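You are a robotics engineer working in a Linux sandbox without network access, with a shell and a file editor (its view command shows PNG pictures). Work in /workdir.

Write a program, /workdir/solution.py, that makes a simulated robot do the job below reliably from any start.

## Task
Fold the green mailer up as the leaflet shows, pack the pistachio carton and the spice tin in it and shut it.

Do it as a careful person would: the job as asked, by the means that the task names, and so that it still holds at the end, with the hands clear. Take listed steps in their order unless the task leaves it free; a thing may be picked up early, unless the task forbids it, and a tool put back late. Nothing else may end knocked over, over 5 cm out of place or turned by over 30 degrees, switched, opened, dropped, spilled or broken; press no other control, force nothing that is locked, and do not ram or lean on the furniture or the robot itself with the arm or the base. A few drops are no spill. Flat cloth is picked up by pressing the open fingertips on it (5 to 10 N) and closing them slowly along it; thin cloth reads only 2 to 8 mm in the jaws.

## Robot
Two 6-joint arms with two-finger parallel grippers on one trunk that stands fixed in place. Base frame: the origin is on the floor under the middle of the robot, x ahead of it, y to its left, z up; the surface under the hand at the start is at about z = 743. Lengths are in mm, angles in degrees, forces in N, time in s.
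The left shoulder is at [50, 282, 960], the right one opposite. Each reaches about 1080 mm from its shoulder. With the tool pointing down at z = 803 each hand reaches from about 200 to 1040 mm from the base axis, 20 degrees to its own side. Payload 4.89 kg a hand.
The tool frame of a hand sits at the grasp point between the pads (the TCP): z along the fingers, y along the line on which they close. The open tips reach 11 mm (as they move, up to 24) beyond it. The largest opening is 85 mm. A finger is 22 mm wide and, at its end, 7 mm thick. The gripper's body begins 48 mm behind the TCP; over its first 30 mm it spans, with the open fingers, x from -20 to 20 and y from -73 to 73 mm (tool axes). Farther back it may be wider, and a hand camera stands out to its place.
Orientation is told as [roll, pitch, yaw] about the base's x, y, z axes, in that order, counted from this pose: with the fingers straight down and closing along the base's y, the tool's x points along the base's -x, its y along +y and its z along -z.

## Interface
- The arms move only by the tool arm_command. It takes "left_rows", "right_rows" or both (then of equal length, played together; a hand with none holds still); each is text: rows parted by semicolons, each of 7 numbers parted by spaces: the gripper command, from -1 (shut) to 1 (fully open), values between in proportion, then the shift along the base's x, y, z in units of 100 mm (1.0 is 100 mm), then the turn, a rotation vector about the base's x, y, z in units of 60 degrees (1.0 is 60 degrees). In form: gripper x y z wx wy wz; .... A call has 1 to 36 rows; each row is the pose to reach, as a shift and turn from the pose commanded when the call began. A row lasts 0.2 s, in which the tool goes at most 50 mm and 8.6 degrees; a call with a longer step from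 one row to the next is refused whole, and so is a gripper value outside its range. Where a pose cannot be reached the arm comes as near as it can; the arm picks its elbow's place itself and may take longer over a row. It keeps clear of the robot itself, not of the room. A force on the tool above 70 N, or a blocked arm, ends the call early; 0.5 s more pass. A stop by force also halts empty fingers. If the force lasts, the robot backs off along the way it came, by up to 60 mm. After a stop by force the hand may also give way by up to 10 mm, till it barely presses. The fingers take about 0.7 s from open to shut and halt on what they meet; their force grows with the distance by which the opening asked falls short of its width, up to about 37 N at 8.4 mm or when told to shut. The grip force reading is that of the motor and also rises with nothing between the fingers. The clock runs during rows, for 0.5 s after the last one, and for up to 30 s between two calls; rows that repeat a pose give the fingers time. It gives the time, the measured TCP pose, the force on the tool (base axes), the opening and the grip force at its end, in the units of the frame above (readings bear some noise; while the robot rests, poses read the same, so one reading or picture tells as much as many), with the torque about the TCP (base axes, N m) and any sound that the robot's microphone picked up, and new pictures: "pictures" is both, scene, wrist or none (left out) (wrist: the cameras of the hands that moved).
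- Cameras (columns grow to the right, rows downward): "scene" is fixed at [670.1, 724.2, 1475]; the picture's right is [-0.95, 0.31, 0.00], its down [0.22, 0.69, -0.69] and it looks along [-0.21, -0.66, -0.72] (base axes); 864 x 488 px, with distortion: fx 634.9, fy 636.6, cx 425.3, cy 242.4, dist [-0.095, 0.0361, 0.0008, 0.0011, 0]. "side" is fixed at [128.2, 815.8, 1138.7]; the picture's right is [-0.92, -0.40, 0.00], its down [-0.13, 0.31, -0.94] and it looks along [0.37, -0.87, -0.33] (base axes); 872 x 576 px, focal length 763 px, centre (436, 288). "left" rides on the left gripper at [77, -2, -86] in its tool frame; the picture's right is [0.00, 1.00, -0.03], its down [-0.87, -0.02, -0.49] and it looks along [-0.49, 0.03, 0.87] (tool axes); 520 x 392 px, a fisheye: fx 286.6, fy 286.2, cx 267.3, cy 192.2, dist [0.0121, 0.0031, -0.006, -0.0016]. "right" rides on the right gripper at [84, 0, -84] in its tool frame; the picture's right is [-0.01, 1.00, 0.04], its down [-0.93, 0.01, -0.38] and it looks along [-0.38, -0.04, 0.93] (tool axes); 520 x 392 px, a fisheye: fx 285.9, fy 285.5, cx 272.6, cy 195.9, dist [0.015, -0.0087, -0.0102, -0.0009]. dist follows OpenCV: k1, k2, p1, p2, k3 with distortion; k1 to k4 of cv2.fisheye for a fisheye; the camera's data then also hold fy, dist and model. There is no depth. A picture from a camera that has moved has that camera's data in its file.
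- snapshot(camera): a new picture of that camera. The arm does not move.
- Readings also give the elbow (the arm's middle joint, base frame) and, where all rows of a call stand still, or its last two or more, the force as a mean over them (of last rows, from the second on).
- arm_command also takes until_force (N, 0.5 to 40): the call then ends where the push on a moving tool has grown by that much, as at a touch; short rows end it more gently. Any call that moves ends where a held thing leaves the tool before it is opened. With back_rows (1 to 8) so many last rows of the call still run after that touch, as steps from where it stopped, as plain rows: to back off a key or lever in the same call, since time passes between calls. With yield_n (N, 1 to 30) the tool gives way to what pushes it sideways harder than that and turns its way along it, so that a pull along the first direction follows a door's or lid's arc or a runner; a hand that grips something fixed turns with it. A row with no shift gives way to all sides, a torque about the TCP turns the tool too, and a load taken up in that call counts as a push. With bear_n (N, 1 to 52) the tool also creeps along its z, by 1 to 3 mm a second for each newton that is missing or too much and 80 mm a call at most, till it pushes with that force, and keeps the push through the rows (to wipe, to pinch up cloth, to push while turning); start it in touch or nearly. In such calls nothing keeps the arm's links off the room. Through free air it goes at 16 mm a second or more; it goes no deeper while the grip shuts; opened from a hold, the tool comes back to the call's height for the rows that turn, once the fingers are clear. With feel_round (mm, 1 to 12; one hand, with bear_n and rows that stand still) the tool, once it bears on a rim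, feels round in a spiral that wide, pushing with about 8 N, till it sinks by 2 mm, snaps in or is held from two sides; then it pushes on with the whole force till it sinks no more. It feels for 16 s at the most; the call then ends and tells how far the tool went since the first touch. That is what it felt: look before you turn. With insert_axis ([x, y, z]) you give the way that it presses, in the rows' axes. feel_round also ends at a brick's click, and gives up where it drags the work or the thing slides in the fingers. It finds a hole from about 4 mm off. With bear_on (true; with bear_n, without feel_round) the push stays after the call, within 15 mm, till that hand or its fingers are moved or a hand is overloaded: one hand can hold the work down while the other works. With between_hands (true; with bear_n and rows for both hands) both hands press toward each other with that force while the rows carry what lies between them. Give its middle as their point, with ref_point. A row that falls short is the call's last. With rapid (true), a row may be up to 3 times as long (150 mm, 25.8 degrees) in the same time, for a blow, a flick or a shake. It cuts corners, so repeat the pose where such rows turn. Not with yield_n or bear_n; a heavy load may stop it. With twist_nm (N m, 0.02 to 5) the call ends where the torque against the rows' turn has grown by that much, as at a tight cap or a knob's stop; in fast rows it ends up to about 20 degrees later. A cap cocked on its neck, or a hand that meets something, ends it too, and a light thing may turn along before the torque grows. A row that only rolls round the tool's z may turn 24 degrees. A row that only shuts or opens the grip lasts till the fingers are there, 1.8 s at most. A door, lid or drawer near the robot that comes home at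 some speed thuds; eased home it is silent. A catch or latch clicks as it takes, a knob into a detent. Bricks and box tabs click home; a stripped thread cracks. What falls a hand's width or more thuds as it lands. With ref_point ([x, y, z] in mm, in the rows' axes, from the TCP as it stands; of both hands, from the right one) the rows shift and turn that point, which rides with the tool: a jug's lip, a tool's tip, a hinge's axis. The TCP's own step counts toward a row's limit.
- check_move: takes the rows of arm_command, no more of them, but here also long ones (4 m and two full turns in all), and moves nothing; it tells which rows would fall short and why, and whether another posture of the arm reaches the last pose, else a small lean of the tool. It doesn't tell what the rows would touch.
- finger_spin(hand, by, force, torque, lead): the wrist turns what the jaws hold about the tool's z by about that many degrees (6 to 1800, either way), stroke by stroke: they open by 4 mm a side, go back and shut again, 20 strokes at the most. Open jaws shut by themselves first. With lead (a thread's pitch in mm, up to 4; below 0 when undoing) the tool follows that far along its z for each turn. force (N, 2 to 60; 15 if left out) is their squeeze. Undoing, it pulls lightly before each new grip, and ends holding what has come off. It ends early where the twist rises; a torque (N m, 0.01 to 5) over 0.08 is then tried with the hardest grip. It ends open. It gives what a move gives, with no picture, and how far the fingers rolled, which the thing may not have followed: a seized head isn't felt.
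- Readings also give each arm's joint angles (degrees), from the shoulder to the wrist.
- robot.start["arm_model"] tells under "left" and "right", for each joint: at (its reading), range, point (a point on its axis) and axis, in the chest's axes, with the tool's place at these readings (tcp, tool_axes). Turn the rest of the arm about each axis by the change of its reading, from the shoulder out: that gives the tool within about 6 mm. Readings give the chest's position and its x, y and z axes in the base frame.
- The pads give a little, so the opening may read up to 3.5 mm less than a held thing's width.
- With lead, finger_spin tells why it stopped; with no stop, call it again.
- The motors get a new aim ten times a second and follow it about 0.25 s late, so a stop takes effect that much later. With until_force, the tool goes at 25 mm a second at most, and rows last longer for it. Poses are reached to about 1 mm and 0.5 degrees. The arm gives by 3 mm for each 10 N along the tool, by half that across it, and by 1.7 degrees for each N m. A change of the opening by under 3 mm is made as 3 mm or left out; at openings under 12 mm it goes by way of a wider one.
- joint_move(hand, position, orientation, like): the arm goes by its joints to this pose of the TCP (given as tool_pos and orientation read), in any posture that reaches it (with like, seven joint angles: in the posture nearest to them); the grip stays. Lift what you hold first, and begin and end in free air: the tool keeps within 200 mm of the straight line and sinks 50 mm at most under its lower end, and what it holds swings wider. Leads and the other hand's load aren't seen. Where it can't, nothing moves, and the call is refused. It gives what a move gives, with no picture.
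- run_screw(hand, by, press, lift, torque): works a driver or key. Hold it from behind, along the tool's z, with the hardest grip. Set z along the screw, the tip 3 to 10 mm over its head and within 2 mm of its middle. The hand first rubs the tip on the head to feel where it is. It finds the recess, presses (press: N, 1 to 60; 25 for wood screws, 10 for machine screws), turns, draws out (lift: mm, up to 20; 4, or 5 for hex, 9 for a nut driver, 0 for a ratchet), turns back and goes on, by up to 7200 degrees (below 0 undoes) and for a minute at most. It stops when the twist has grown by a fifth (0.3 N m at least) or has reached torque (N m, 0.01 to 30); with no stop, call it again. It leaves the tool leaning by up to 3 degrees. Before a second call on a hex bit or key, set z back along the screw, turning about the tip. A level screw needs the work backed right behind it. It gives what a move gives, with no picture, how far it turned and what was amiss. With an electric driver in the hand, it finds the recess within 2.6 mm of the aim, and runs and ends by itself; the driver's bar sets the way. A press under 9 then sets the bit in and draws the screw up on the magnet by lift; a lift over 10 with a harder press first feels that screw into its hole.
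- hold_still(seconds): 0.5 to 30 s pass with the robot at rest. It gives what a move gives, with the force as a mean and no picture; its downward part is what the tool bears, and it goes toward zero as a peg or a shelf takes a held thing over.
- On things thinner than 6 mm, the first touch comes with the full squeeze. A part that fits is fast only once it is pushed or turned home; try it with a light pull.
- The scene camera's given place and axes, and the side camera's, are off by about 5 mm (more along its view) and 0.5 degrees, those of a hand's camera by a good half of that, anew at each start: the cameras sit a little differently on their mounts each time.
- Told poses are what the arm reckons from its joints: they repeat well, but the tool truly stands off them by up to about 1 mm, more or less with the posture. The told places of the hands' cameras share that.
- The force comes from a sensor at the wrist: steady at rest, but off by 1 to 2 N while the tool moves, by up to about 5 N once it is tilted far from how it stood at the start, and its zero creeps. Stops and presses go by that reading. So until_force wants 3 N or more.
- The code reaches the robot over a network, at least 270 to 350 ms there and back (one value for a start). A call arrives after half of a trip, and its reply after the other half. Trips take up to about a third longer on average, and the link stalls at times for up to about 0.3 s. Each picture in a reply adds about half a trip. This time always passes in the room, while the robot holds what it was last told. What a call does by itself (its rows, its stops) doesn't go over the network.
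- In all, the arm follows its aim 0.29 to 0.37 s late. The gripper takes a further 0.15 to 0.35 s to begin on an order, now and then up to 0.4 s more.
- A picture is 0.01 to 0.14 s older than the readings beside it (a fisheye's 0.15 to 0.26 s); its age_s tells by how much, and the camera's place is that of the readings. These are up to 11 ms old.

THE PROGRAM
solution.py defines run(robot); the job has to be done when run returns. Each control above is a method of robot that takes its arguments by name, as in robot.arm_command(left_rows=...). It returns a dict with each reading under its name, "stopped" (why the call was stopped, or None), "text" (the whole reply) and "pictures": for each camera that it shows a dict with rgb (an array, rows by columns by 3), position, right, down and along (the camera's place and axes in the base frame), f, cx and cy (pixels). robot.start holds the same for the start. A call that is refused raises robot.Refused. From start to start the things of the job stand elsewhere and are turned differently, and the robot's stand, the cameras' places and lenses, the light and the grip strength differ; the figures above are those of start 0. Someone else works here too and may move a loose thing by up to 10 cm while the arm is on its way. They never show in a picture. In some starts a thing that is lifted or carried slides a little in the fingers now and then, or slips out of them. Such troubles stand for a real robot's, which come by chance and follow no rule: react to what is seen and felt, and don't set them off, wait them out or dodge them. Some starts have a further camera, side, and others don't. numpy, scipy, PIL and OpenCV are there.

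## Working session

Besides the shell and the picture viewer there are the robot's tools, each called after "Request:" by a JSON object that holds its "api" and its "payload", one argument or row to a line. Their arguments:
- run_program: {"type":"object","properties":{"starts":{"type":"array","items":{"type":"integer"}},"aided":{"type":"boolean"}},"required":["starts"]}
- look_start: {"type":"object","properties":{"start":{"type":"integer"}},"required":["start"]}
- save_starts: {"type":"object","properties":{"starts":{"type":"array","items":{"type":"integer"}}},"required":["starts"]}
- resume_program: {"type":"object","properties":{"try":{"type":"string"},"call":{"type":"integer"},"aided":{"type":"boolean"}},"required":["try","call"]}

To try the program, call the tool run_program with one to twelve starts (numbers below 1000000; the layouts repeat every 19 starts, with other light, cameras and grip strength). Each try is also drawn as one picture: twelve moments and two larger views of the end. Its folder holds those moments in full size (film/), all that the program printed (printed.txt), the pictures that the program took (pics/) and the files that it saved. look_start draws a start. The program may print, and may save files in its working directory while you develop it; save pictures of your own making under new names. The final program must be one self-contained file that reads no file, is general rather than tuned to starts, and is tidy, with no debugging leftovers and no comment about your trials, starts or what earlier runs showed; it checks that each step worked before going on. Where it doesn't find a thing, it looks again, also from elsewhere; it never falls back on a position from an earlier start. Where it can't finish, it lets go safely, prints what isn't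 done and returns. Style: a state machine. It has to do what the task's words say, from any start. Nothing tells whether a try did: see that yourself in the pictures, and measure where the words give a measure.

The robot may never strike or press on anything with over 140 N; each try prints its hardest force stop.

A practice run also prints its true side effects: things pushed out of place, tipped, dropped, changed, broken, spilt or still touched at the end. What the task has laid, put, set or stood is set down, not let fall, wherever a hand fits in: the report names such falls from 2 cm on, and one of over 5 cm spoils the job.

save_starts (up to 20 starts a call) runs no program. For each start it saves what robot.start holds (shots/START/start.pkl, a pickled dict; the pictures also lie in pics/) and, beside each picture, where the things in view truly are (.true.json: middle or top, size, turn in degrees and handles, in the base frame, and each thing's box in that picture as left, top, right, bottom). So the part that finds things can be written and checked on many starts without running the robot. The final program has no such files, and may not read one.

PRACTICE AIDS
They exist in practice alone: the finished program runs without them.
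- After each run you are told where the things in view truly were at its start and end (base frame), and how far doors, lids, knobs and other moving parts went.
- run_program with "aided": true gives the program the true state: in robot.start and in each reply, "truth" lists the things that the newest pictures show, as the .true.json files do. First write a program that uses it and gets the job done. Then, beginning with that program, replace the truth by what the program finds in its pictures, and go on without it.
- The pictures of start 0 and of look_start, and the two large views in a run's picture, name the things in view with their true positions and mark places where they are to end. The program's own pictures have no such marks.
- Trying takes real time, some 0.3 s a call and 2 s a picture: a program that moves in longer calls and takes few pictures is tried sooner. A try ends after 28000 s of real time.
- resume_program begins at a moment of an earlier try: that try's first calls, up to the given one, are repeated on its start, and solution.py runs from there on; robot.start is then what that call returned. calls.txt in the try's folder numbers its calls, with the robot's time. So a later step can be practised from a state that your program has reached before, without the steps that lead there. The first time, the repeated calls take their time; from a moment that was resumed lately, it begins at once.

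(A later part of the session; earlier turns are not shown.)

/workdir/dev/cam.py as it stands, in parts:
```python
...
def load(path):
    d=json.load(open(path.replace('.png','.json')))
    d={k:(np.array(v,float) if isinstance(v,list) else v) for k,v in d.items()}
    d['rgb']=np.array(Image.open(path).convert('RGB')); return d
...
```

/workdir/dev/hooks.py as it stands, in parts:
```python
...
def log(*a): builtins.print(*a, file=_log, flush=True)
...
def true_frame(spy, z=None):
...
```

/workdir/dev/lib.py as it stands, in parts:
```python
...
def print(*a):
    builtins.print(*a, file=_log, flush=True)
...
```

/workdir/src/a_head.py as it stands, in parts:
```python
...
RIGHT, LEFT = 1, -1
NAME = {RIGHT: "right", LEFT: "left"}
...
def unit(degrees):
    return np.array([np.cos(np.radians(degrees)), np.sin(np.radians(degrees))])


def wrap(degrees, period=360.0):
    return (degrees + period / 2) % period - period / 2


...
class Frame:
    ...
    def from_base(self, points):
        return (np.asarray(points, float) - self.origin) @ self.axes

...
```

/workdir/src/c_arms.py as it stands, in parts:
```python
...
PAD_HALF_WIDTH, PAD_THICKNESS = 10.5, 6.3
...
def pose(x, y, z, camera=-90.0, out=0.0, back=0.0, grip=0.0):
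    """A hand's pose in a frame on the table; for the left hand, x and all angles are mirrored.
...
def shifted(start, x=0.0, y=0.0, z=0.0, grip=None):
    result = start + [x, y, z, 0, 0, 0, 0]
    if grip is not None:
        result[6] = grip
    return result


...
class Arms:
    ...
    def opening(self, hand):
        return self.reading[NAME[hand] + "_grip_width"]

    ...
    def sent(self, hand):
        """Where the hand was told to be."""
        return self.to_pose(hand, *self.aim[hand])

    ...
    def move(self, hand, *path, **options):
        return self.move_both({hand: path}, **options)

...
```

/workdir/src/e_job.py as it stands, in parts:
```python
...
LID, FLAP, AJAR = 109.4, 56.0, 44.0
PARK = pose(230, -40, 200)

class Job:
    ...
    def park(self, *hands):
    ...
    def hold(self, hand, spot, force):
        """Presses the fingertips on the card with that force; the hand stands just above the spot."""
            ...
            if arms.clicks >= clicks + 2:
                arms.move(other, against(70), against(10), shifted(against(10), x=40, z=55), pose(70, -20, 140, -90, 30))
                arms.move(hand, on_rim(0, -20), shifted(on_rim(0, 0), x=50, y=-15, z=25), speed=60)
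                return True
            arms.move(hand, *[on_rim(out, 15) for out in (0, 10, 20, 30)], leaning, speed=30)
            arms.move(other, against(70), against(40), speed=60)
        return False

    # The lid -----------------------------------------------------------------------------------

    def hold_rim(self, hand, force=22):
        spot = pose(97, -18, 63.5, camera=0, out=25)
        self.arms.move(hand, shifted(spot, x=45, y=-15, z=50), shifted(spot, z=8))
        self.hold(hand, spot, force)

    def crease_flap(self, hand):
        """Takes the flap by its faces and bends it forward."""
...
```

```bash
cd /workdir && cat dev/geo.py dev/show.py dev/cam.py dev/mont.py dev/room.py; ls shots/0 shots/0/pics; ls runs | tail -5
```

```text
"""Geometric models for offline clearance checks."""
import numpy as np, cv2
from scipy.spatial.transform import Rotation as Rot
X,Y,Z=np.eye(3)
def rot(a,d):
    a=np.asarray(a,float); return Rot.from_rotvec(a/np.linalg.norm(a)*np.radians(d)).as_matrix()
def ext(g): return 11+np.sqrt(57.5**2-(37-(85.4-g)/2)**2)-44
def link(name,a,b,hx,ht,pad=0):
    a=np.array(a,float); b=np.array(b,float); z=(b-a)/np.linalg.norm(b-a); x=X if abs(z[0])<.1 else Y; y=np.cross(z,x)
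    return (name,(a+b)/2,np.c_[x,y,z],np.array([hx,ht,np.linalg.norm(b-a)/2+pad]),'box')
def gripper(g,cam=(82,0,-85)):
    e=ext(g); P=[]; I=np.eye(3); b=-138.4
    for s in (1,-1):
        n='+' if s>0 else '-'
        P.append(('pad'+n,np.array([0,s*(g/2+3.3),e-18.75]),I,np.array([11,3.3,18.75]),'box'))
        P.append(('plate'+n,np.array([0,s*(g/2+9.5),e-26]),I,np.array([7.5,3.2,19.5]),'box'))
        j1=np.array([0,s*(g/2+7.5),e-44.5]); j2=np.array([0,s*(g/2+25.5),e-51])
        P.append(link('foll'+n,j1,j2,13.5,6,4))
        P.append(link('knuck'+n,j1,[0,s*13.2,b+60.9],19.5,6,5))
        o=np.array([30.6,b+54.9]); t=np.array([abs(j2[1]),j2[2]]); r1,r2=32.1,50; d=np.linalg.norm(t-o); a=(r1*r1-r2*r2+d*d)/2/d; h=np.sqrt(r1*r1-a*a); u=(t-o)/d
        k=o+a*u+h*np.array([u[1],-u[0]]); j3=np.array([0,s*k[0],k[1]])
        P.append(link('coupl'+n,j2,j3,13.5,6,4))
        P.append(link('driv'+n,[0,s*o[0],o[1]],j3,6,6))
    P.append(('palm',np.array([0,0,b+56]),I,np.array([17,24,21]),'box'))
    P.append(('base',np.array([0,0,b+40]),I,np.array([27,40,16]),'box'))
    P.append(('neck',np.array([0,0,b-10]),I,np.array([38,38,38]),'cyl'))
    P.append(('wrist',np.array([0,0,-242]),I,np.array([42,42,58]),'cyl'))
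    c=np.array(cam,float); Rc=rot(Y,-25)
    P.append(('cam',c-Rc[:,2]*12,Rc,np.array([14,19,13]),'box'))
    P.append(link('brack',c-Rc[:,2]*20,[30,0,-128],10,4))
    P.append(('conn',np.array([-46,0,-100]),I,np.array([10,13,22]),'box'))
    return P
def mir(p): return [(-x,y) for x,y in p]
def miry(p): return [(x,-y) for x,y in p]
def rect(a,b,c,d): return [(a,c),(b,c),(b,d),(a,d)]
EAR=[(90,59.5),(140,59.5),(142,62),(142,100),(118,113),(90,115)]
WING=[(82,121),(92,123),(104,129),(118,142),(128,156),(135,168),(135,202),(82,221)]
INNER=[(161.1,-54),(221,-51),(221,51),(161.1,54)]
FLAP=[(77.5,227),(77.5,263),(75,273),(68,281),(58,283)]
PANELS={'floor':(None,None,None,rect(-93.2,93.2,-56.5,56.5)),
 'F':('floor',(0,-56.5),-X,rect(-90,90,-117,-56.5)),'B':('floor',(0,56.5),X,rect(-90,90,56.5,117.6)),
 'Lid':('B',(0,117.6),X,rect(-82,82,117.6,227)),'T':('Lid',(0,227),X,FLAP+mir(FLAP)[::-1])}
for n,s,f in (('R',1,lambda p:p),('L',-1,mir)):
    PANELS.update({'eF'+n:('F',(90*s,0),-s*Y,f(miry(EAR))),'eB'+n:('B',(90*s,0),-s*Y,f(EAR)),'W'+n:('Lid',(82*s,0),-s*Y,f(WING)),
     'o'+n:('floor',(93.2*s,0),-s*Y,f(rect(93.2,154.3,-58,58))),'t'+n:('o'+n,(154.3*s,0),-s*Y,f(rect(154.3,161.1,-54,54))),'i'+n:('t'+n,(161.1*s,0),-s*Y,f(INNER))})
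def frames(A):
    T={}
    for n,(par,pv,ax,poly) in PANELS.items():
        if par is None: T[n]=(np.eye(3),np.zeros(3)); continue
        R=rot(ax,A.get(n) or 0); c=np.array([*pv,1.5]); Rp,tp=T[par]
        T[n]=(Rp@R,Rp@(c-R@c)+tp)
    return T
def polys(A):
    T=frames(A); return {n:np.array([(*p,1.5) for p in PANELS[n][3]])@T[n][0].T+T[n][1] for n in T}
SAMP={}
for n,(_,_,_,poly) in PANELS.items():
    p=np.array(poly,np.float32); lo,hi=p.min(0),p.max(0)
    q=[(x,y) for x in np.arange(lo[0],hi[0],3) for y in np.arange(lo[1],hi[1],3) if cv2.pointPolygonTest(p,(float(x),float(y)),False)>0]
    for a,b in zip(p,np.roll(p,-1,0)): q+=list(np.linspace(a,b,int(np.linalg.norm(b-a)/2)+2))
    SAMP[n]=np.c_[np.array(q),np.full(len(q),1.5)]
def sdf(part,P):
    _,c,R,h,kind=part; q=(P-c)@R
    d=np.abs(q)-h if kind=='box' else np.stack([np.hypot(q[:,0],q[:,1])-h[0],np.abs(q[:,2])-h[2]],1)
    return np.linalg.norm(np.maximum(d,0),axis=1)+np.minimum(d.max(1),0)
def place(parts,p,R): return [(n,p+R@c,R@Q,h,k) for n,c,Q,h,k in parts]
def faces(part):
    _,c,R,h,kind=part
    ring=np.array([(1,1),(-1,1),(-1,-1),(1,-1)],float) if kind=='box' else np.array([(np.cos(a),np.sin(a)) for a in np.arange(12)*np.pi/6])
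    top=np.c_[ring,np.ones(len(ring))]*h@R.T+c; bot=np.c_[ring,-np.ones(len(ring))]*h@R.T+c
    return [top,bot]+[np.array([top[i-1],top[i],bot[i],bot[i-1]]) for i in range(len(ring))]
def surf(part):
    return np.vstack([np.linspace(f[i-1],f[i],5) for f in faces(part) for i in range(len(f))])
def near(A,p,R,g,lim=3):
    T=frames(A); out=[]; parts=place(gripper(g),p,R)
    for n in T:
        P=SAMP[n]@T[n][0].T+T[n][1]
        d=[(sdf(q,P).min()-1.5,q[0]) for q in parts]
        out+=['%s/%s:%.0f'%(k,n,v) for v,k in sorted(d)[:2] if v<lim]
    d=min((min(f[:,2].min() for f in faces(q)),q[0]) for q in parts)
    if d[0]<lim: out.append('%s/table:%.0f'%(d[1],d[0]))
    return out
def between(a,b):
    A=place(gripper(a[2]),a[0],a[1]); B=place(gripper(b[2]),b[0],b[1]); S=[(q[0],surf(q)) for q in A]
    P=np.vstack([s for _,s in S]); N=sum([[n]*len(s) for n,s in S],[])
    r=[]
    for q in B:
        d=sdf(q,P); i=d.argmin(); r.append((round(d[i]),N[i],q[0]))
    return min(r)
def draw(A,hands,az,el,size=420,scale=1.0,centre=(0,0,90),text=''):
    V=rot(Z,az)@rot(Y,-el); eye,rt,up=V[:,0],V[:,1],V[:,2]
    im=np.full((size,size,3),245,np.uint8); zb=np.full((size,size),-1e9); F=[]
    for n,p in polys(A).items(): F.append((p,(90,190,110) if n[0] not in 'eWT' else (170,200,90)))
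    for (p,R,g),col in zip(hands,((120,130,230),(230,130,120))):
        for q in place(gripper(g),p,R): F+=[(f,col) for f in faces(q)]
    gx,gy=np.meshgrid(np.arange(size),np.arange(size))
    for f,col in F:
        q=np.c_[(f-centre)@rt*scale+size/2,size/2-(f-centre)@up*scale,(f-centre)@eye*scale]
        n=np.cross(q[1]-q[0],q[len(q)//2]-q[0]); n/=np.linalg.norm(n)+1e-9
        m=np.zeros((size,size),np.uint8); pts=np.round(q[:,:2]).astype(np.int32); cv2.fillPoly(m,[pts],1); cv2.polylines(m,[pts],True,2,1)
        i=np.nonzero(m); d=np.clip(q[0,2]-(n[0]*(i[1]-q[0,0])+n[1]*(i[0]-q[0,1]))/(n[2] if abs(n[2])>1e-4 else 1e-4),q[:,2].min(),q[:,2].max())
        k=d>zb[i]-.3; j=(i[0][k],i[1][k]); zb[j]=d[k]
        im[j]=np.where((m[j]==2)[:,None],np.array(col)*.3,np.array(col)*(.6+.4*abs(n[2])))
    cv2.putText(im,text,(3,12),0,.4,(0,0,0)); return im
"""show.py [run] [from:to] [draw n,n,..]"""
import sys,pickle,glob,os,re
sys.path.insert(0,'/workdir/dev'); import geo, numpy as np
from scipy.spatial.transform import Rotation
from PIL import Image
SHORT = {'front wall':'F','back wall':'B','lid':'Lid','tuck flap':'T','left lid wing':'WL','right lid wing':'WR','left front ear':'eFL','right front ear':'eFR','left back ear':'eBL','right back ear':'eBR','left outer wall':'oL','left wall top':'tL','left inner wall':'iL','right outer wall':'oR','right wall top':'tR','right inner wall':'iR'}
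def rundir(k):
    ds=sorted(glob.glob('/workdir/runs/*'),key=lambda d:int(os.path.basename(d).split('_')[0]))
    return ds[k] if k<0 else [d for d in ds if int(os.path.basename(d).split('_')[0])==k][0]
if __name__=='__main__':
    a=sys.argv[1:]+['']*3; d=rundir(int(a[0] or -1)); lo,hi=[int(v) for v in (a[1] or '0:9999').split(':')]; dr=[int(v) for v in a[2].split(',') if v]
    rec=pickle.load(open(d+'/rec.pkl','rb')); A={}; shown={}; ims=[]; last=None; lasttag=''; f=lambda v,p=0:','.join('%.*f'%(p,x) for x in np.round(v,p)+0.)
    for r in rec:
        T=r['truth']; rep=r['rep']; o,yaw=r['frame']; R=geo.rot(geo.Z,yaw)
        for n,k in SHORT.items():
            if n in T: A[k]=T[n]['now']
        if 'green mailer' in T and T['green mailer']['tilt']<4:
            Ry=geo.rot(geo.Z,T['green mailer']['yaw'])
            for k,full,src,sg in (('F','front wall','front ear',-1),('B','back wall','back ear',1),('Lid','lid','lid wing',1)):
                v=[Ry.T@np.array(T[sd+src]['axis'])*q*sg for sd,q in (('left ',1),('right ',-1)) if sd+src in T]
                if v and full not in T: v=np.mean(v,0); A[k]=(np.degrees(np.arctan2(v[2],v[1]*sg))+90)%360-90-(A.get('B',0) if k=='Lid' else 0)
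        if not lo<=r['n']<=hi and r['n'] not in dr: continue
        if 'left_tool_pos' not in rep: continue
        m=T.get('green mailer'); s=''; om,Rm=o,R
        if m:
            e=np.r_[(R.T@(np.array(m['centre'])-o))[:2],m['yaw']-yaw,m['tilt']]
            if np.abs(e).max()>1.5: om=np.r_[m['centre'][:2],o[2]]; Rm=geo.rot(geo.Z,m['yaw'])
            if last is None or np.abs(e-last).max()>.9: s+=' M(%s)'%f(e); last=e
        H={}; t=''
        for h,n in ((-1,'left'),(1,'right')):
            Q=Rotation.from_euler('xyz',rep[n+'_orientation'],degrees=True).as_matrix()@np.diag([-1.,1,-1]); g=min(85,rep[n+'_grip_width']); p=np.array(rep[n+'_tool_pos'])
            H[h]=(Rm.T@(p-om),Rm.T@Q,g)
            if h in r['hands']: t+=' %s(%s g%.0f F%s %s)'%(n[0].upper(),f(R.T@(p+Q[:,2]*geo.ext(g)-o)),g,f(R.T@rep[n+'_wrist_force']),' '.join(geo.near(A,*H[h],lim=1.5)) if A else '')
        b=geo.between(H[1],H[-1])
        if b[0]<20: t+=' HANDS%s'%(b,)
        ch=' '.join('%s=%.0f'%(k,v) for k,v in A.items() if abs(v-shown.get(k,0))>=1.5); shown.update({k:v for k,v in A.items() if abs(v-shown.get(k,0))>=1.5})
        extra=[l for l in rep['text'].split('\n') if not re.match(r'(t:|stops so far|left_|right_|chest|left joints|right joints)',l)]
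        if lo<=r['n']<=hi and (ch or s or extra or os.environ.get('ALL') or 'HANDS' in t) and not (r['tag'].startswith('pry') and not os.environ.get('ALL')): print(r['n'],(r['tag'] if r['tag']!=lasttag else '')+t,ch+s,*[l[:75] for l in extra]); lasttag=r['tag']
        if r['n'] in dr:
            ims.append(np.vstack([geo.draw(A,[H[-1],H[1]],az,el,text=str(r['n']),size=380,scale=.9) for az,el in ((-90,12),(0,12))]))
    print(open(d+'/log.txt').read()[-2500:])
    if ims: Image.fromarray(np.hstack(ims)).save('/workdir/v/a.png')
import numpy as np, cv2, json
from PIL import Image
def load(path):
    d=json.load(open(path.replace('.png','.json')))
    d={k:(np.array(v,float) if isinstance(v,list) else v) for k,v in d.items()}
    d['rgb']=np.array(Image.open(path).convert('RGB')); return d
def project(pic,P):
    P=np.asarray(P,float); q=(P-pic['position'])@np.c_[pic['right'],pic['down'],pic['along']]
    z=q[...,2]; k=pic.get('dist'); m=pic.get('model')
    if m=='fisheye':
        r=np.hypot(q[...,0],q[...,1])+1e-9; t=np.arctan2(r,z); ok=t<1.1
        s=t*(1+k[0]*t**2+k[1]*t**4+k[2]*t**6+k[3]*t**8)/r; x=q[...,0]*s; y=q[...,1]*s
    else:
        zz=np.maximum(z,1e-3); x=q[...,0]/zz; y=q[...,1]/zz; r2=x*x+y*y; ok=(z>1)&(r2<1.5)
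        if k is not None:
            s=1+k[0]*r2+k[1]*r2**2+k[4]*r2**3
            x,y=x*s+2*k[2]*x*y+k[3]*(r2+2*x*x),y*s+k[2]*(r2+2*y*y)+2*k[3]*x*y
    uv=np.stack([pic['f']*x+pic['cx'],pic.get('fy',pic['f'])*y+pic['cy']],-1)
    uv[~ok]=-1e4
    return uv
def ortho(pic,o,yaw,xr,yr,res):
    c,s=np.cos(np.radians(yaw)),np.sin(np.radians(yaw))
    gx,gy=np.meshgrid(np.arange(xr[0],xr[1],res),np.arange(yr[1],yr[0],-res))
    P=np.stack([o[0]+c*gx-s*gy,o[1]+s*gx+c*gy,np.full_like(gx,o[2],dtype=float)],-1)
    uv=project(pic,P).astype(np.float32)
    return cv2.remap(pic['rgb'],uv[...,0],uv[...,1],cv2.INTER_CUBIC)
import sys
from PIL import Image, ImageDraw
out, cols, scale = sys.argv[1], int(sys.argv[2]), float(sys.argv[3])
ims=[Image.open(f).convert('RGB') for f in sys.argv[4:]]
ims=[i.resize((int(i.width*scale),int(i.height*scale)),Image.LANCZOS) for i in ims]
w=max(i.width for i in ims); h=max(i.height for i in ims)
W=Image.new('RGB',(w*cols,h*((len(ims)+cols-1)//cols)))
for k,(i,f) in enumerate(zip(ims,sys.argv[4:])):
    ImageDraw.Draw(i).text((3,3),f.split('/')[-1],fill=(255,0,255))
    W.paste(i,((k%cols)*w,(k//cols)*h))
W.save(out)
import sys,pickle,json; sys.path.insert(0,'dev'); import cam,numpy as np,cv2
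from PIL import Image
ims=[]
for k in [int(a) for a in sys.argv[2].split(',')]:
    p=cam.load(f'shots/{k}/pics/000_{sys.argv[1]}.png'); T=json.load(open(f'shots/{k}/pics/000_scene.true.json'))
    T=T if isinstance(T,list) else T.get('things',T)
    m=[o for o in T if o['name']=='green mailer']
    z=m[0]['foot_top_z'][0] if m else 740
    im=cam.ortho(p,[0,0,z],-90,(-500,900),(0,1200),3.6)
    f=lambda x,y:(int((-y+500)/3.6),int((1200-x)/3.6))
    for y in range(-800,501,200): cv2.line(im,f(0,y),f(1200,y),(0,0,255),1); cv2.putText(im,str(y),f(20,y),0,.35,(0,255,255))
    for x in range(0,1201,200): cv2.line(im,f(x,500),f(x,-900),(0,0,255),1); cv2.putText(im,str(x),f(x,490),0,.35,(0,255,255))
    cv2.putText(im,str(k),(5,18),0,.6,(255,255,0),2); ims.append(im)
while len(ims)%4: ims.append(ims[0]*0)
Image.fromarray(np.vstack([np.hstack(ims[i:i+4]) for i in range(0,len(ims),4)])).save('v/a.png')
shots/0:
pics
start.pkl

shots/0/pics:
000_left.json
000_left.png
000_left.true.json
000_right.json
000_right.png
000_right.true.json
000_scene.json
000_scene.png
000_scene.true.json
000_side.json
000_side.png
000_side.true.json
029_start1
030_start1
031_start1
032_start1
033_start1
```

View /workdir/start0/pics/000_scene.png

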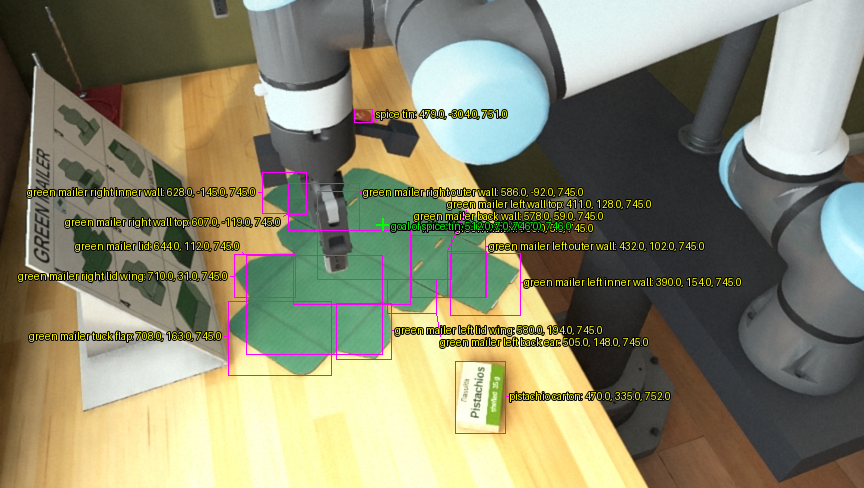

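```bash
cd /workdir && cat > dev/lay.py <<'E'
import json,glob,numpy as np,pickle
def things(k):
    T={}
    for f in sorted(glob.glob(f'/workdir/shots/{k}/pics/*.true.json')):
        J=json.load(open(f)); J=J if isinstance(J,list) else J.get('things',J)
        for o in J: T[o['name']]=o
    return T
if __name__=='__main__':
  for k in range(19):
    T=things(k); m=T.get('green mailer'); c=np.array(m['centre']); a=np.radians(m['yaw']); R=np.array([[np.cos(a),-np.sin(a)],[np.sin(a),np.cos(a)]])
    s=pickle.load(open(f'shots/{k}/start.pkl','rb'))
    print(k,'M',np.round(c).astype(int),round(m['yaw']),'side' if 'side' in s['pictures'] else '    ',*['| %s %s rel%s y%d'%(n[:9],np.round(o['centre'][:2]).astype(int),np.round((np.array(o['centre'])-c)[:2]@R).astype(int),o.get('yaw',0)) for n,o in sorted(T.items()) if not n.startswith('green mailer') and 'centre' in o and 'goal' not in n])
  T=things(1)
  for n in ('pistachio carton','spice tin','green mailer','green mailer lid'): print(T[n])
  print([n for n in T])
E
python3 dev/lay.py
```

```text
0 M [509   5 745] -52 side | pistachio [470 335] rel[-284  172] y-117 | spice tin [ 479 -304] rel[ 225 -214] y-77
1 M [484  28 751] -85 side | mailer le [883 101] rel[-38 404] y-78 | pistachio [472 373] rel[-345   18] y35 | spice tin [ 543 -266] rel[298  33] y-43
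2 M [521 106 741] -39 side | pistachio [414 456] rel[-303  205] y116 | spice tin [ 490 -195] rel[ 165 -253] y-97
3 M [470 -15 749] -61 side | pistachio [495 254] rel[-223  152] y-83 | spice tin [ 428 -381] rel[ 300 -214] y-80
4 M [524 -68 743] -113 side | pistachio [527 344] rel[-380 -158] y158 | spice tin [ 580 -315] rel[205 148] y-94
5 M [651 -68 738] -60 side | pistachio [579 325] rel[-376  134] y-102 | spice tin [ 668 -313] rel[ 221 -108] y-85
6 M [641  20 747] -67 side | pistachio [449 217] rel[-256 -100] y83 | spice tin [ 854 -258] rel[339  87] y-72
7 M [ 551 -234  734] -67 side | pistachio [644 173] rel[-338  245] y10 | spice tin [ 534 -432] rel[176 -93] y-92
8 M [722 -55 743] -12 side | pistachio [556 238] rel[-223  252] y-77 | spice tin [ 821 -237] rel[ 135 -157] y-49
9 M [445 -56 748] -73 side | mailer le [841 -86] rel[144 370] y-83 | pistachio [420 210] rel[-262   54] y-23 | press bas [ 959 -474] rel[550 369] y-88 | spice tin [ 411 -323] rel[ 245 -111] y-85
10 M [568 137 742] -97 side | pistachio [496 505] rel[-356 -116] y-1 | spice tin [ 695 -121] rel[241 157] y-62
11 M [662 -16 735] -126 side | pistachio [696 229] rel[-218 -117] y-67 | spice tin [ 567 -338] rel[316 112] y-84
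12 M [ 529 -172  747] -106 side | pistachio [583 165] rel[-339  -41] y-34 | spice tin [ 519 -479] rel[298  75] y-88
13 M [459 -42 750] -68 side | pistachio [557 253] rel[-237  201] y-105 | spice tin [ 472 -429] rel[ 364 -133] y-113
14 M [ 419 -257  737] -55 side | pistachio [513  53] rel[-200  255] y-99 | spice tin [ 381 -501] rel[ 178 -171] y-107
15 M [ 570 -206  732] -52 side | pistachio [593 144] rel[-262  234] y97 | spice tin [ 492 -455] rel[ 148 -215] y-104
16 M [ 526 -151  750] -119 side | pistachio [536 160] rel[-277 -142] y-110 | spice tin [ 481 -437] rel[272  99] y-83
17 M [ 474 -129  735] -111 side | pistachio [567 176] rel[-318  -22] y74 | spice tin [ 457 -425] rel[282  90] y-116
18 M [ 559 -179  750] -49 side | pistachio [595 188] rel[-253  268] y-132 | spice tin [ 558 -390] rel[ 159 -139] y-99
{'name': 'pistachio carton', 'centre': [472.0, 373.0, 759.0], 'size': [88.0, 54.0, 18.0], 'yaw': 35.0, 'tilt': 0, 'foot_top_z': [750.0, 768.0], 'box': [357, 366, 394, 384]}
{'name': 'spice tin', 'centre': [543.0, -266.0, 758.0], 'size': [52.0, 52.0, 17.0], 'yaw': -43.0, 'tilt': 0, 'foot_top_z': [750.0, 767.0], 'box': [472, 280, 488, 291]}
{'name': 'green mailer', 'centre': [484.0, 28.0, 751.0], 'size': [186.0, 113.0, 3.0], 'yaw': -85.0, 'tilt': 0, 'foot_top_z': [750.0, 753.0], 'box': [413, 310, 479, 343]}Traceback (most recent call last):
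  File "/workdir/dev/lay.py", line 14, in <module>
    for n in ('pistachio carton','spice tin','green mailer','green mailer lid'): print(T[n])
                                                                                       ~^^^
KeyError: 'green mailer lid'
```

```bash
cd /workdir && python3 dev/room.py scene 0,1,2,3,4,5,6,7,8,9,10,11
```

```text
(no output)
```

View /workdir/v/a.png

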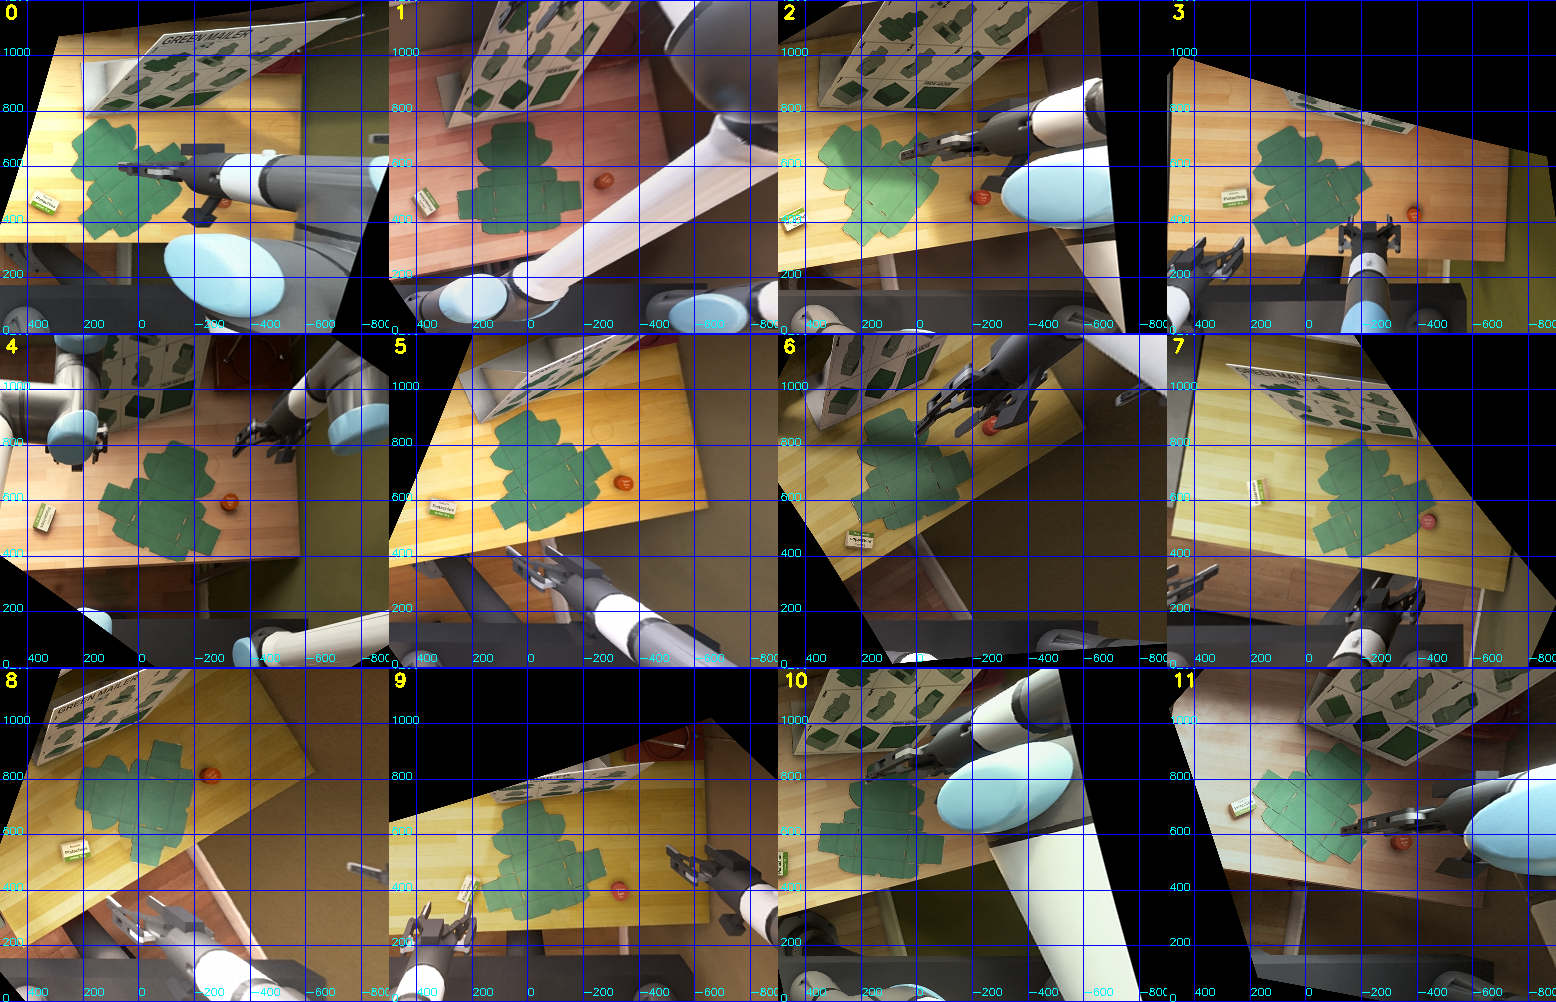

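```bash
cd /workdir && python3 - <<'E'
import re
s=open('src/e_job.py').read()
s=s.replace("PARK = pose(230, -40, 200)","PARK = pose(190, -75, 300, camera=-25, out=20, back=-9, grip=85)")
s=s.replace("""    # The lid -----""","""    # The contents ------------------------------------------------------------------------------

    def grasp(self, hand, spot, width):
        \"\"\"Takes a thing of about that width with no more squeeze than it needs.\"\"\"
        arms = self.arms
        arms.move(hand, shifted(spot, z=70, grip=85), shifted(spot, z=30, grip=85))
        arms.move(hand, shifted(spot, z=2, grip=85), speed=50)
        for grip in np.arange(width + 5, width - 12, -3.1):
            arms.move(hand, *[shifted(spot, grip=grip)] * 3, speed=40)
            log(grip, arms.opening(hand), arms.reading[NAME[hand] + "_gripper_force"])
            if arms.reading[NAME[hand] + "_gripper_force"] > 14:
                break
        arms.move(hand, shifted(spot, z=40, grip=grip), shifted(spot, z=100, grip=grip))
        return grip

    def set_down(self, hand, spot, grip):
        arms = self.arms
        arms.move(hand, shifted(spot, z=100, grip=grip), carrying=True)
        arms.move(hand, shifted(spot, z=12, grip=grip), speed=70, carrying=True)
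        arms.move(hand, shifted(spot, grip=grip), speed=25, carrying=True)
        log(grip, arms.opening(hand), arms.reading[NAME[hand] + "_gripper_force"])
        loose = arms.opening(hand) + 9
        arms.move(hand, *[shifted(spot, grip=loose)] * 4, speed=40)
        arms.move(hand, shifted(spot, z=30, grip=loose), speed=50)

    def pack_tin(self, x, y, width):
        arms, hand = self.arms, RIGHT
        grip = self.grasp(hand, pose(x, y, 6, -140, *(18 * unit(-140))), width)
        self.set_down(hand, pose(12, 16, 8.5, back=-18), grip)
        start = pose(12 - width / 2 - 16, 16, 10, back=-18)
        end = pose(73 - width - PAD_THICKNESS, 16, 10, back=-18)
        arms.move(hand, shifted(start, z=30), shifted(start, z=30), start, end, speed=50)
        arms.move(hand, shifted(end, x=-8), shifted(end, x=-8, y=-20, z=90))

    def pack_carton(self, x, y, yaw, width):
        arms, hand = self.arms, LEFT
        camera = wrap(-yaw + 70, 180) - 70
        grip = self.grasp(hand, pose(*([-x, y] + 20 * unit(camera)), 4, camera), width)
        self.set_down(hand, pose(17, -17, 6.5), grip)

    def slide(self, hand, target):
        arms = self.arms
        spot = pose(0, -12, 3, grip=70)
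        arms.move(hand, shifted(spot, z=120), shifted(spot, z=8))
        self.hold(hand, spot, 10)
        pressing = arms.sent(hand)
        arms.frame = target
        arms.move(hand, pressing, speed=60)
        arms.move(hand, shifted(spot, z=8), speed=30)

    # The lid -----""")
open('src/e_job.py','w').write(s)
E
cat > dev/main.py <<'E'
def main(job, spy):
    def see():
        spy.snapshot(camera='left');spy.snapshot(camera='right');spy.snapshot(camera='side'); job.arms.frame = true_frame(spy, 749.5)
    spy.snapshot(camera='side'); job.arms.frame = true_frame(spy, 749.5); job.park(); see()
    def rel(n):
        o=spy.T[n]; p=job.arms.frame.from_base(o['centre']); log(n,p,o['yaw']-job.arms.frame.yaw,o['tilt']); return p[0],p[1],o['yaw']-job.arms.frame.yaw,o['size'][1]
    x,y,yaw,w=rel('spice tin'); job.pack_tin(x,y,w); job.park(); see(); rel('spice tin')
    job.pack_carton(*rel('pistachio carton')); job.park(); see(); rel('spice tin'); rel('pistachio carton')
E
./mk
```

```text
(no output)
```

Request:
{"api": "resume_program", "payload": {
  "try": "030_start1",
  "call": 203,
  "aided": true
}}

```text
start 1: the program ran to its end; ended at 516 s after 44 calls; force stops 0; side effects: none; picture: runs/034_start1/film.png
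truly, at the start (base frame, mm): green mailer middle [484.0, 28.0, 751.0], turned -85.0 degrees; pistachio carton middle [472.0, 373.0, 759.0], turned 35.0 degrees; green mailer inside top [488.0, 28.0, 753.0], turned -85.0 degrees; spice tin middle [543.0, -266.0, 758.0], turned -43.0 degrees; green mailer right inner wall middle [499.0, -163.0, 751.0], turned to 0.0 degrees (shut 90.0, open 0.0); green mailer right wall top middle [496.0, -130.0, 751.0], turned to 0.0 degrees (shut 90.0, open 0.0); green mailer right outer wall middle [494.0, -96.0, 751.0], turned to -0.0 degrees (shut 90.0, open 0.0); green mailer right back ear middle [578.0, -80.0, 751.0], turned to 0.0 degrees (shut 90.0, open 0.0); green mailer left lid wing middle [648.0, 145.0, 751.0], turned to 0.0 degrees (shut 90.0, open 0.0); mailer leaflet middle [883.0, 101.0, 882.0], turned -78.0 degrees; green mailer right front ear middle [408.0, -94.0, 751.0], turned to -0.0 degrees (shut 90.0, open 0.0); green mailer left back ear middle [560.0, 149.0, 751.0], turned to 0.0 degrees (shut 90.0, open 0.0); green mailer right lid wing middle [665.0, -63.0, 751.0], turned to 0.0 degrees (shut 90.0, open 0.0); green mailer left inner wall middle [469.0, 218.0, 751.0], turned to 0.0 degrees (shut 90.0, open 0.0); green mailer back wall middle [571.0, 35.0, 751.0], turned to -0.0 degrees (shut 90.0, open 0.0); green mailer left wall top middle [471.0, 185.0, 751.0], turned to 0.0 degrees (shut 90.0, open 0.0)
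truly, at the end (base frame, mm): green mailer middle [501.0, 73.0, 751.0], turned -86.0 degrees; pistachio carton middle [503.0, 90.0, 762.0], turned 4.0 degrees; green mailer inside top [505.0, 74.0, 753.0], turned -86.0 degrees; spice tin middle [523.0, 28.0, 761.0], turned 2.0 degrees; green mailer left lid wing middle [547.0, 181.0, 868.0], turned to 0.1 degrees (shut 90.0, open 0.0); green mailer right lid wing middle [562.0, -27.0, 868.0], turned to 0.1 degrees (shut 90.0, open 0.0); green mailer tuck flap middle [548.0, 77.0, 948.0], turned to 1.3 degrees (shut 90.0, open 0.0); green mailer left wall top middle [494.0, 163.0, 812.0], turned to 87.7 degrees (shut 90.0, open 0.0); green mailer right wall top middle [507.0, -17.0, 812.0], turned to 94.8 degrees (shut 90.0, open 0.0); green mailer lid middle [554.0, 77.0, 867.0], turned to 5.1 degrees (shut 90.0, open 0.0); green mailer left outer wall middle [494.0, 167.0, 782.0], turned to 89.5 degrees (shut 90.0, open 0.0); green mailer right outer wall middle [508.0, -20.0, 782.0], turned to 89.6 degrees (shut 90.0, open 0.0); green mailer left inner wall middle [495.0, 160.0, 782.0], turned to 91.6 degrees (shut 90.0, open 0.0); green mailer right inner wall middle [507.0, -13.0, 782.0], turned to 84.5 degrees (shut 90.0, open 0.0); green mailer front wall middle [444.0, 69.0, 781.0], turned to 89.1 degrees (shut 90.0, open 0.0); green mailer back wall middle [558.0, 77.0, 782.0], turned to 89.0 degrees (shut 90.0, open 0.0)
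truly, parts that move: green mailer right inner wall turns from 90 (shut) to 0 (open) degrees: 0 at the start, 0 to 84.5 on the way, 84.5 at the end; green mailer right wall top turns from 90 (shut) to 0 (open) degrees: 0 at the start, 0 to 95 on the way, 94.8 at the end; green mailer right outer wall turns from 90 (shut) to 0 (open) degrees: -0 at the start, -0 to 89.6 on the way, 89.6 at the end; green mailer right back ear turns from 90 (shut) to 0 (open) degrees: 0 at the start, 0 to 0 on the way, 0 at the end; green mailer left lid wing turns from 90 (shut) to 0 (open) degrees: 0 at the start, 0 to 0.1 on the way, 0.1 at the end; green mailer right front ear turns from 90 (shut) to 0 (open) degrees: -0 at the start, -0 to -0 on the way, -0 at the end; green mailer left back ear turns from 90 (shut) to 0 (open) degrees: 0 at the start, 0 to 89.5 on the way, 89.5 at the end; green mailer right lid wing turns from 90 (shut) to 0 (open) degrees: 0 at the start, 0 to 0.1 on the way, 0.1 at the end
```

```bash
cd /workdir && ALL=1 python3 dev/show.py | cut -c1-170; ls runs/034*/pics
```

```text
2 park L(-189,-75,299 g85 F0,1,-1 ) R(191,-75,300 g85 F0,0,0 ) F=89 Lid=5 eBL=90 oL=90 tL=88 iL=92 oR=90 tR=95 iR=84 B=89 M(0,0,0,0)
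3 settle<park 
7 grasp<pack_tin R(345,18,49 g85 F0,0,1 ) 
8  R(345,18,36 g85 F0,-1,1 ) 
9  R(345,19,8 g85 F0,-1,0 ) 
10  R(345,18,6 g58 F0,0,0 ) 
11  R(345,18,6 g54 F0,-1,0 ) 
12  R(345,18,6 g52 F0,0,0 ) 
13  R(345,18,6 g52 F0,-1,0 ) 
14  R(345,18,107 g52 F0,-1,0 ) 
15 set_down<pack_tin R(11,15,109 g52 F1,0,0 ) 
16  R(11,16,21 g52 F0,0,0 ) 
17  R(11,16,9 g52 F0,0,0 ) 
18  R(12,16,9 g61 F0,0,0 ) 
19  R(12,16,39 g61 F0,0,-1 ) 
20 pack_tin R(15,16,10 g0 F1,0,0 )  M(4,1,0,0)
21  R(7,-4,100 g0 F0,0,0 ) 
22 park L(-190,-75,301 g85 F1,2,-1 ) R(189,-75,300 g85 F0,1,0 ) 
23 settle<park 
27 grasp<pack_carton L(-291,-25,34 g85 F0,1,0 )  M(0,0,0,0)
28  L(-291,-25,6 g85 F0,0,1 ) 
29  L(-291,-25,4 g59 F0,1,-1 ) 
30  L(-291,-25,4 g56 F-1,1,-1 ) 
31  L(-291,-25,4 g54 F0,1,-1 ) 
32  L(-291,-25,5 g53 F0,0,0 ) 
33  L(-291,-25,5 g52 F0,0,-1 ) 
34  L(-291,-25,105 g52 F-1,0,0 ) 
35 set_down<pack_carton L(-17,-18,107 g52 F0,0,-1 ) 
36  L(-17,-17,19 g52 F0,0,0 ) 
37  L(-17,-17,7 g52 F0,1,0 ) 
38  L(-17,-17,6 g61 F0,0,1 ) 
39  L(-17,-17,36 g61 F0,0,-1 ) 
40 park L(-189,-75,300 g83 F0,1,-1 ) R(190,-74,300 g85 F1,0,0 ) 
41 settle<park 
spice tin [345.21686941  17.98090859   8.5       ] 42.83602954005357 0
57.0 57.6 0.1
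53.9 53.6 0.0
50.8 51.7 1.4
47.699999999999996 51.7 18.1
47.699999999999996 51.7 18.2
spice tin [46.47865788 18.67443068 11.5       ] 87.83602954005357 0
pistachio carton [-301.3138205    -7.14013851    9.5       ] 120.83602954005357 0
59.0 58.7 0.1
55.9 56.0 0.0
52.8 53.6 1.4
49.699999999999996 52.8 11.4
46.599999999999994 52.4 22.0
46.599999999999994 52.4 21.5
spice tin [46.47865788 18.67443068 11.5       ] 87.83602954005357 0
pistachio carton [-16.80990362   3.2291083   12.5       ] 89.83602954005357 0

250_side.json
250_side.png
251_side.json
251_side.png
254_left.json
254_left.png
255_right.json
255_right.png
256_side.json
256_side.png
275_left.json
275_left.png
276_right.json
276_right.png
277_side.json
277_side.png
295_left.json
295_left.png
296_right.json
296_right.png
297_side.json
297_side.png
```

```bash
cd /workdir; python3 dev/mont.py v/a.png 2 1.4 runs/034*/pics/{254_left,255_right,295_left,296_right}.png
```

```text
(no output)
```

View /workdir/v/a.png

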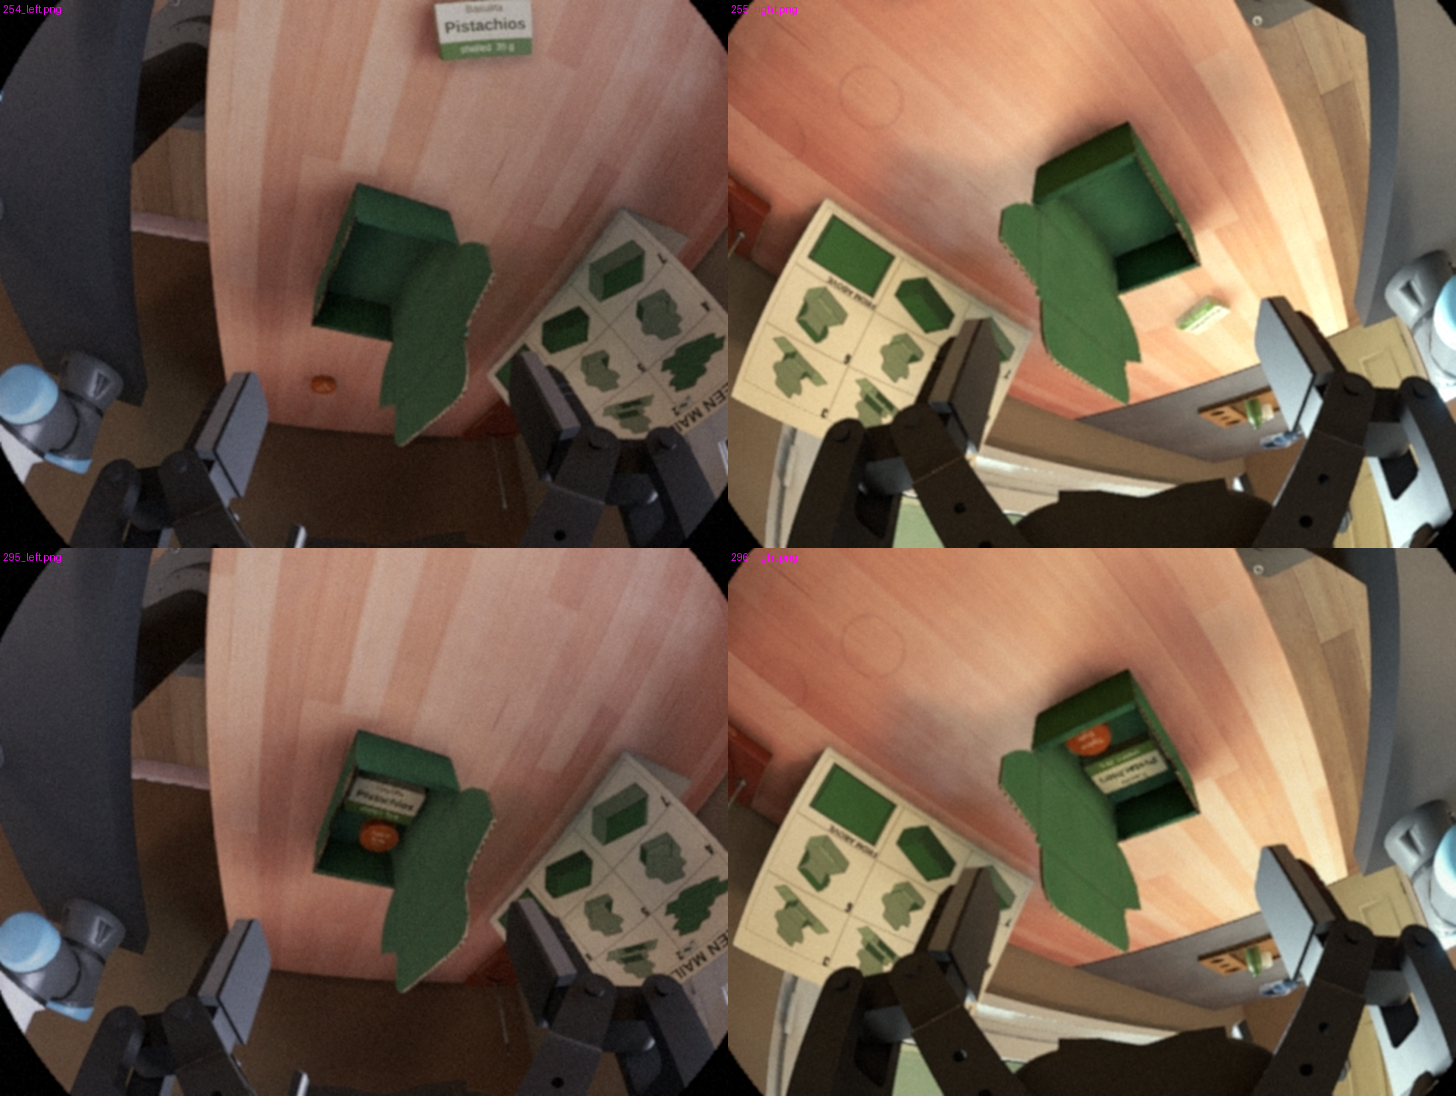

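```bash
cd /workdir && python3 - <<'E'
import pickle,numpy as np,sys
sys.path.insert(0,'dev'); import lay
for k in range(19):
    s=pickle.load(open(f'shots/{k}/start.pkl','rb')); f=lambda v:np.round(v).astype(int)
    print(k,f(s['left_tool_pos']),f(s['left_orientation']),f(s['right_tool_pos']),f(s['right_orientation']),f(s['pictures']['scene']['position']),s['pictures']['scene']['rgb'].shape[:2],s['pictures']['left']['rgb'].shape[:2],s['pictures']['left'].get('model'),round(s['pictures']['left']['f']))
print(s.keys(), s['pictures']['left'].keys()); print(s['arm_model']['left'])
print(lay.things(1)['mailer leaflet'],lay.things(9)['mailer leaflet'])
E
```

```text
0 [ 624  243 1008] [0 0 0] [ 689 -276 1044] [0 0 0] [ 670  724 1475] (488, 864) (392, 520) fisheye 287
1 [ 702  327 1039] [0 0 0] [ 532 -176 1077] [0 0 0] [ -94  924 1566] (488, 864) (392, 520) fisheye 263
2 [ 548  323 1023] [0 0 0] [ 554  -87 1015] [0 0 0] [ 403  874 1479] (488, 864) (392, 520) fisheye 267
3 [ 546  129 1046] [0 0 0] [ 577 -230 1012] [0 0 0] [ 992 -249 1646] (488, 864) (392, 520) fisheye 270
4 [ 559  241 1018] [0 0 0] [ 598 -235  983] [0 0 0] [ 118  258 1670] (488, 864) (392, 520) fisheye 267
5 [ 596  248 1004] [0 0 0] [ 596 -363 1076] [0 0 0] [ 936  700 1501] (488, 864) (392, 520) fisheye 269
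6 [595 209 996] [0 0 0] [ 639 -194 1020] [0 0 0] [ 206  652 1372] (488, 864) (392, 520) fisheye 260
7 [ 560   26 1041] [0 0 0] [ 512 -427 1018] [0 0 0] [ 892 -634 1543] (488, 864) (392, 520) fisheye 266
8 [ 555  262 1011] [0 0 0] [ 623 -323  993] [0 0 0] [ 874  658 1469] (488, 864) (392, 520) fisheye 288
9 [ 579  209 1020] [0 0 0] [ 716 -362 1027] [0 0 0] [1039   55 1559] (488, 864) (392, 520) fisheye 267
10 [ 646  414 1068] [0 0 0] [ 641  -87 1003] [0 0 0] [ 421  865 1533] (488, 864) (392, 520) fisheye 275
11 [ 540  152 1019] [0 0 0] [ 524 -198 1052] [0 0 0] [ 450  661 1391] (488, 864) (392, 520) fisheye 270
12 [ 553   94 1079] [0 0 0] [ 560 -563 1084] [0 0 0] [1333  521 1667] (488, 864) (392, 520) fisheye 266
13 [ 530  183 1084] [0 0 0] [ 604 -275 1007] [0 0 0] [ 528  952 1670] (488, 864) (392, 520) fisheye 280
14 [ 470  -67 1079] [0 0 0] [ 487 -564 1051] [0 0 0] [ 229  491 1366] (488, 864) (392, 520) fisheye 282
15 [626   6 982] [0 0 0] [ 500 -468 1064] [0 0 0] [ 445  590 1435] (488, 864) (392, 520) fisheye 292
16 [ 640   88 1013] [0 0 0] [ 585 -378 1039] [0 0 0] [1030  428 1411] (488, 864) (392, 520) fisheye 259
17 [ 549  113 1063] [0 0 0] [ 581 -490 1035] [0 0 0] [1082 -241 1645] (488, 864) (392, 520) fisheye 268
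18 [ 546  127 1022] [0 0 0] [ 472 -414 1017] [0 0 0] [ 936  496 1541] (488, 864) (392, 520) fisheye 260
dict_keys(['stopped', 'text', 't', 'left_tool_pos', 'left_orientation', 'left_wrist_force', 'left_ft_torque', 'left_grip_width', 'left_gripper_force', 'left_joint angles', 'left_elbow', 'right_tool_pos', 'right_orientation', 'right_wrist_force', 'right_ft_torque', 'right_grip_width', 'right_gripper_force', 'right_joint angles', 'right_elbow', 'chest position', 'chest axes', 'pictures', 'arm_model']) dict_keys(['position', 'right', 'down', 'along', 'f', 'cx', 'cy', 'fy', 'dist', 'model', 'age_s', 'rgb'])
{'at': [17.43, 10.37, 0.0, 96.63, 107.01, 89.99, 17.42], 'range': [[-170.0, 170.0], [-95.0, 112.0], [0.0, 0.0], [2.0, 164.0], [-66.0, 273.0], [-170.0, 170.0], [-175.0, 175.0]], 'point': [[60.0, 420.0, 0.0], [18.7, 288.3, 0.0], [18.7, 288.3, 0.0], [130.9, 390.4, 418.1], [488.6, 278.1, 303.4], [450.5, 156.9, 303.4], [545.9, 127.0, 203.4]], 'axis': [[0.0, 0.0, -1.0], [0.2996, 0.9541, 0.0], [0.0, 0.0, 0.0], [0.2996, 0.9541, 0.0], [-0.2996, -0.9541, 0.0], [0.9541, -0.2996, 0.0002], [-0.0001, 0.0002, 1.0]], 'slides': [False, False, False, False, False, False, False], 'tcp': [545.9, 126.9, 61.4], 'tool_axes': [[-1.0, 0.0002, -0.0001], [0.0002, 1.0, -0.0002], [0.0001, -0.0002, -1.0]]}
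{'name': 'mailer leaflet', 'centre': [883.0, 101.0, 882.0], 'size': [420.0, 193.0, 265.0], 'yaw': -78.0, 'tilt': 0, 'foot_top_z': [750.0, 1015.0], 'box': [252, 199, 378, 339]} {'name': 'mailer leaflet', 'centre': [841.0, -86.0, 879.0], 'size': [420.0, 193.0, 265.0], 'yaw': -83.0, 'tilt': 0, 'foot_top_z': [747.0, 1012.0], 'box': [237, 1, 477, 238]}
```

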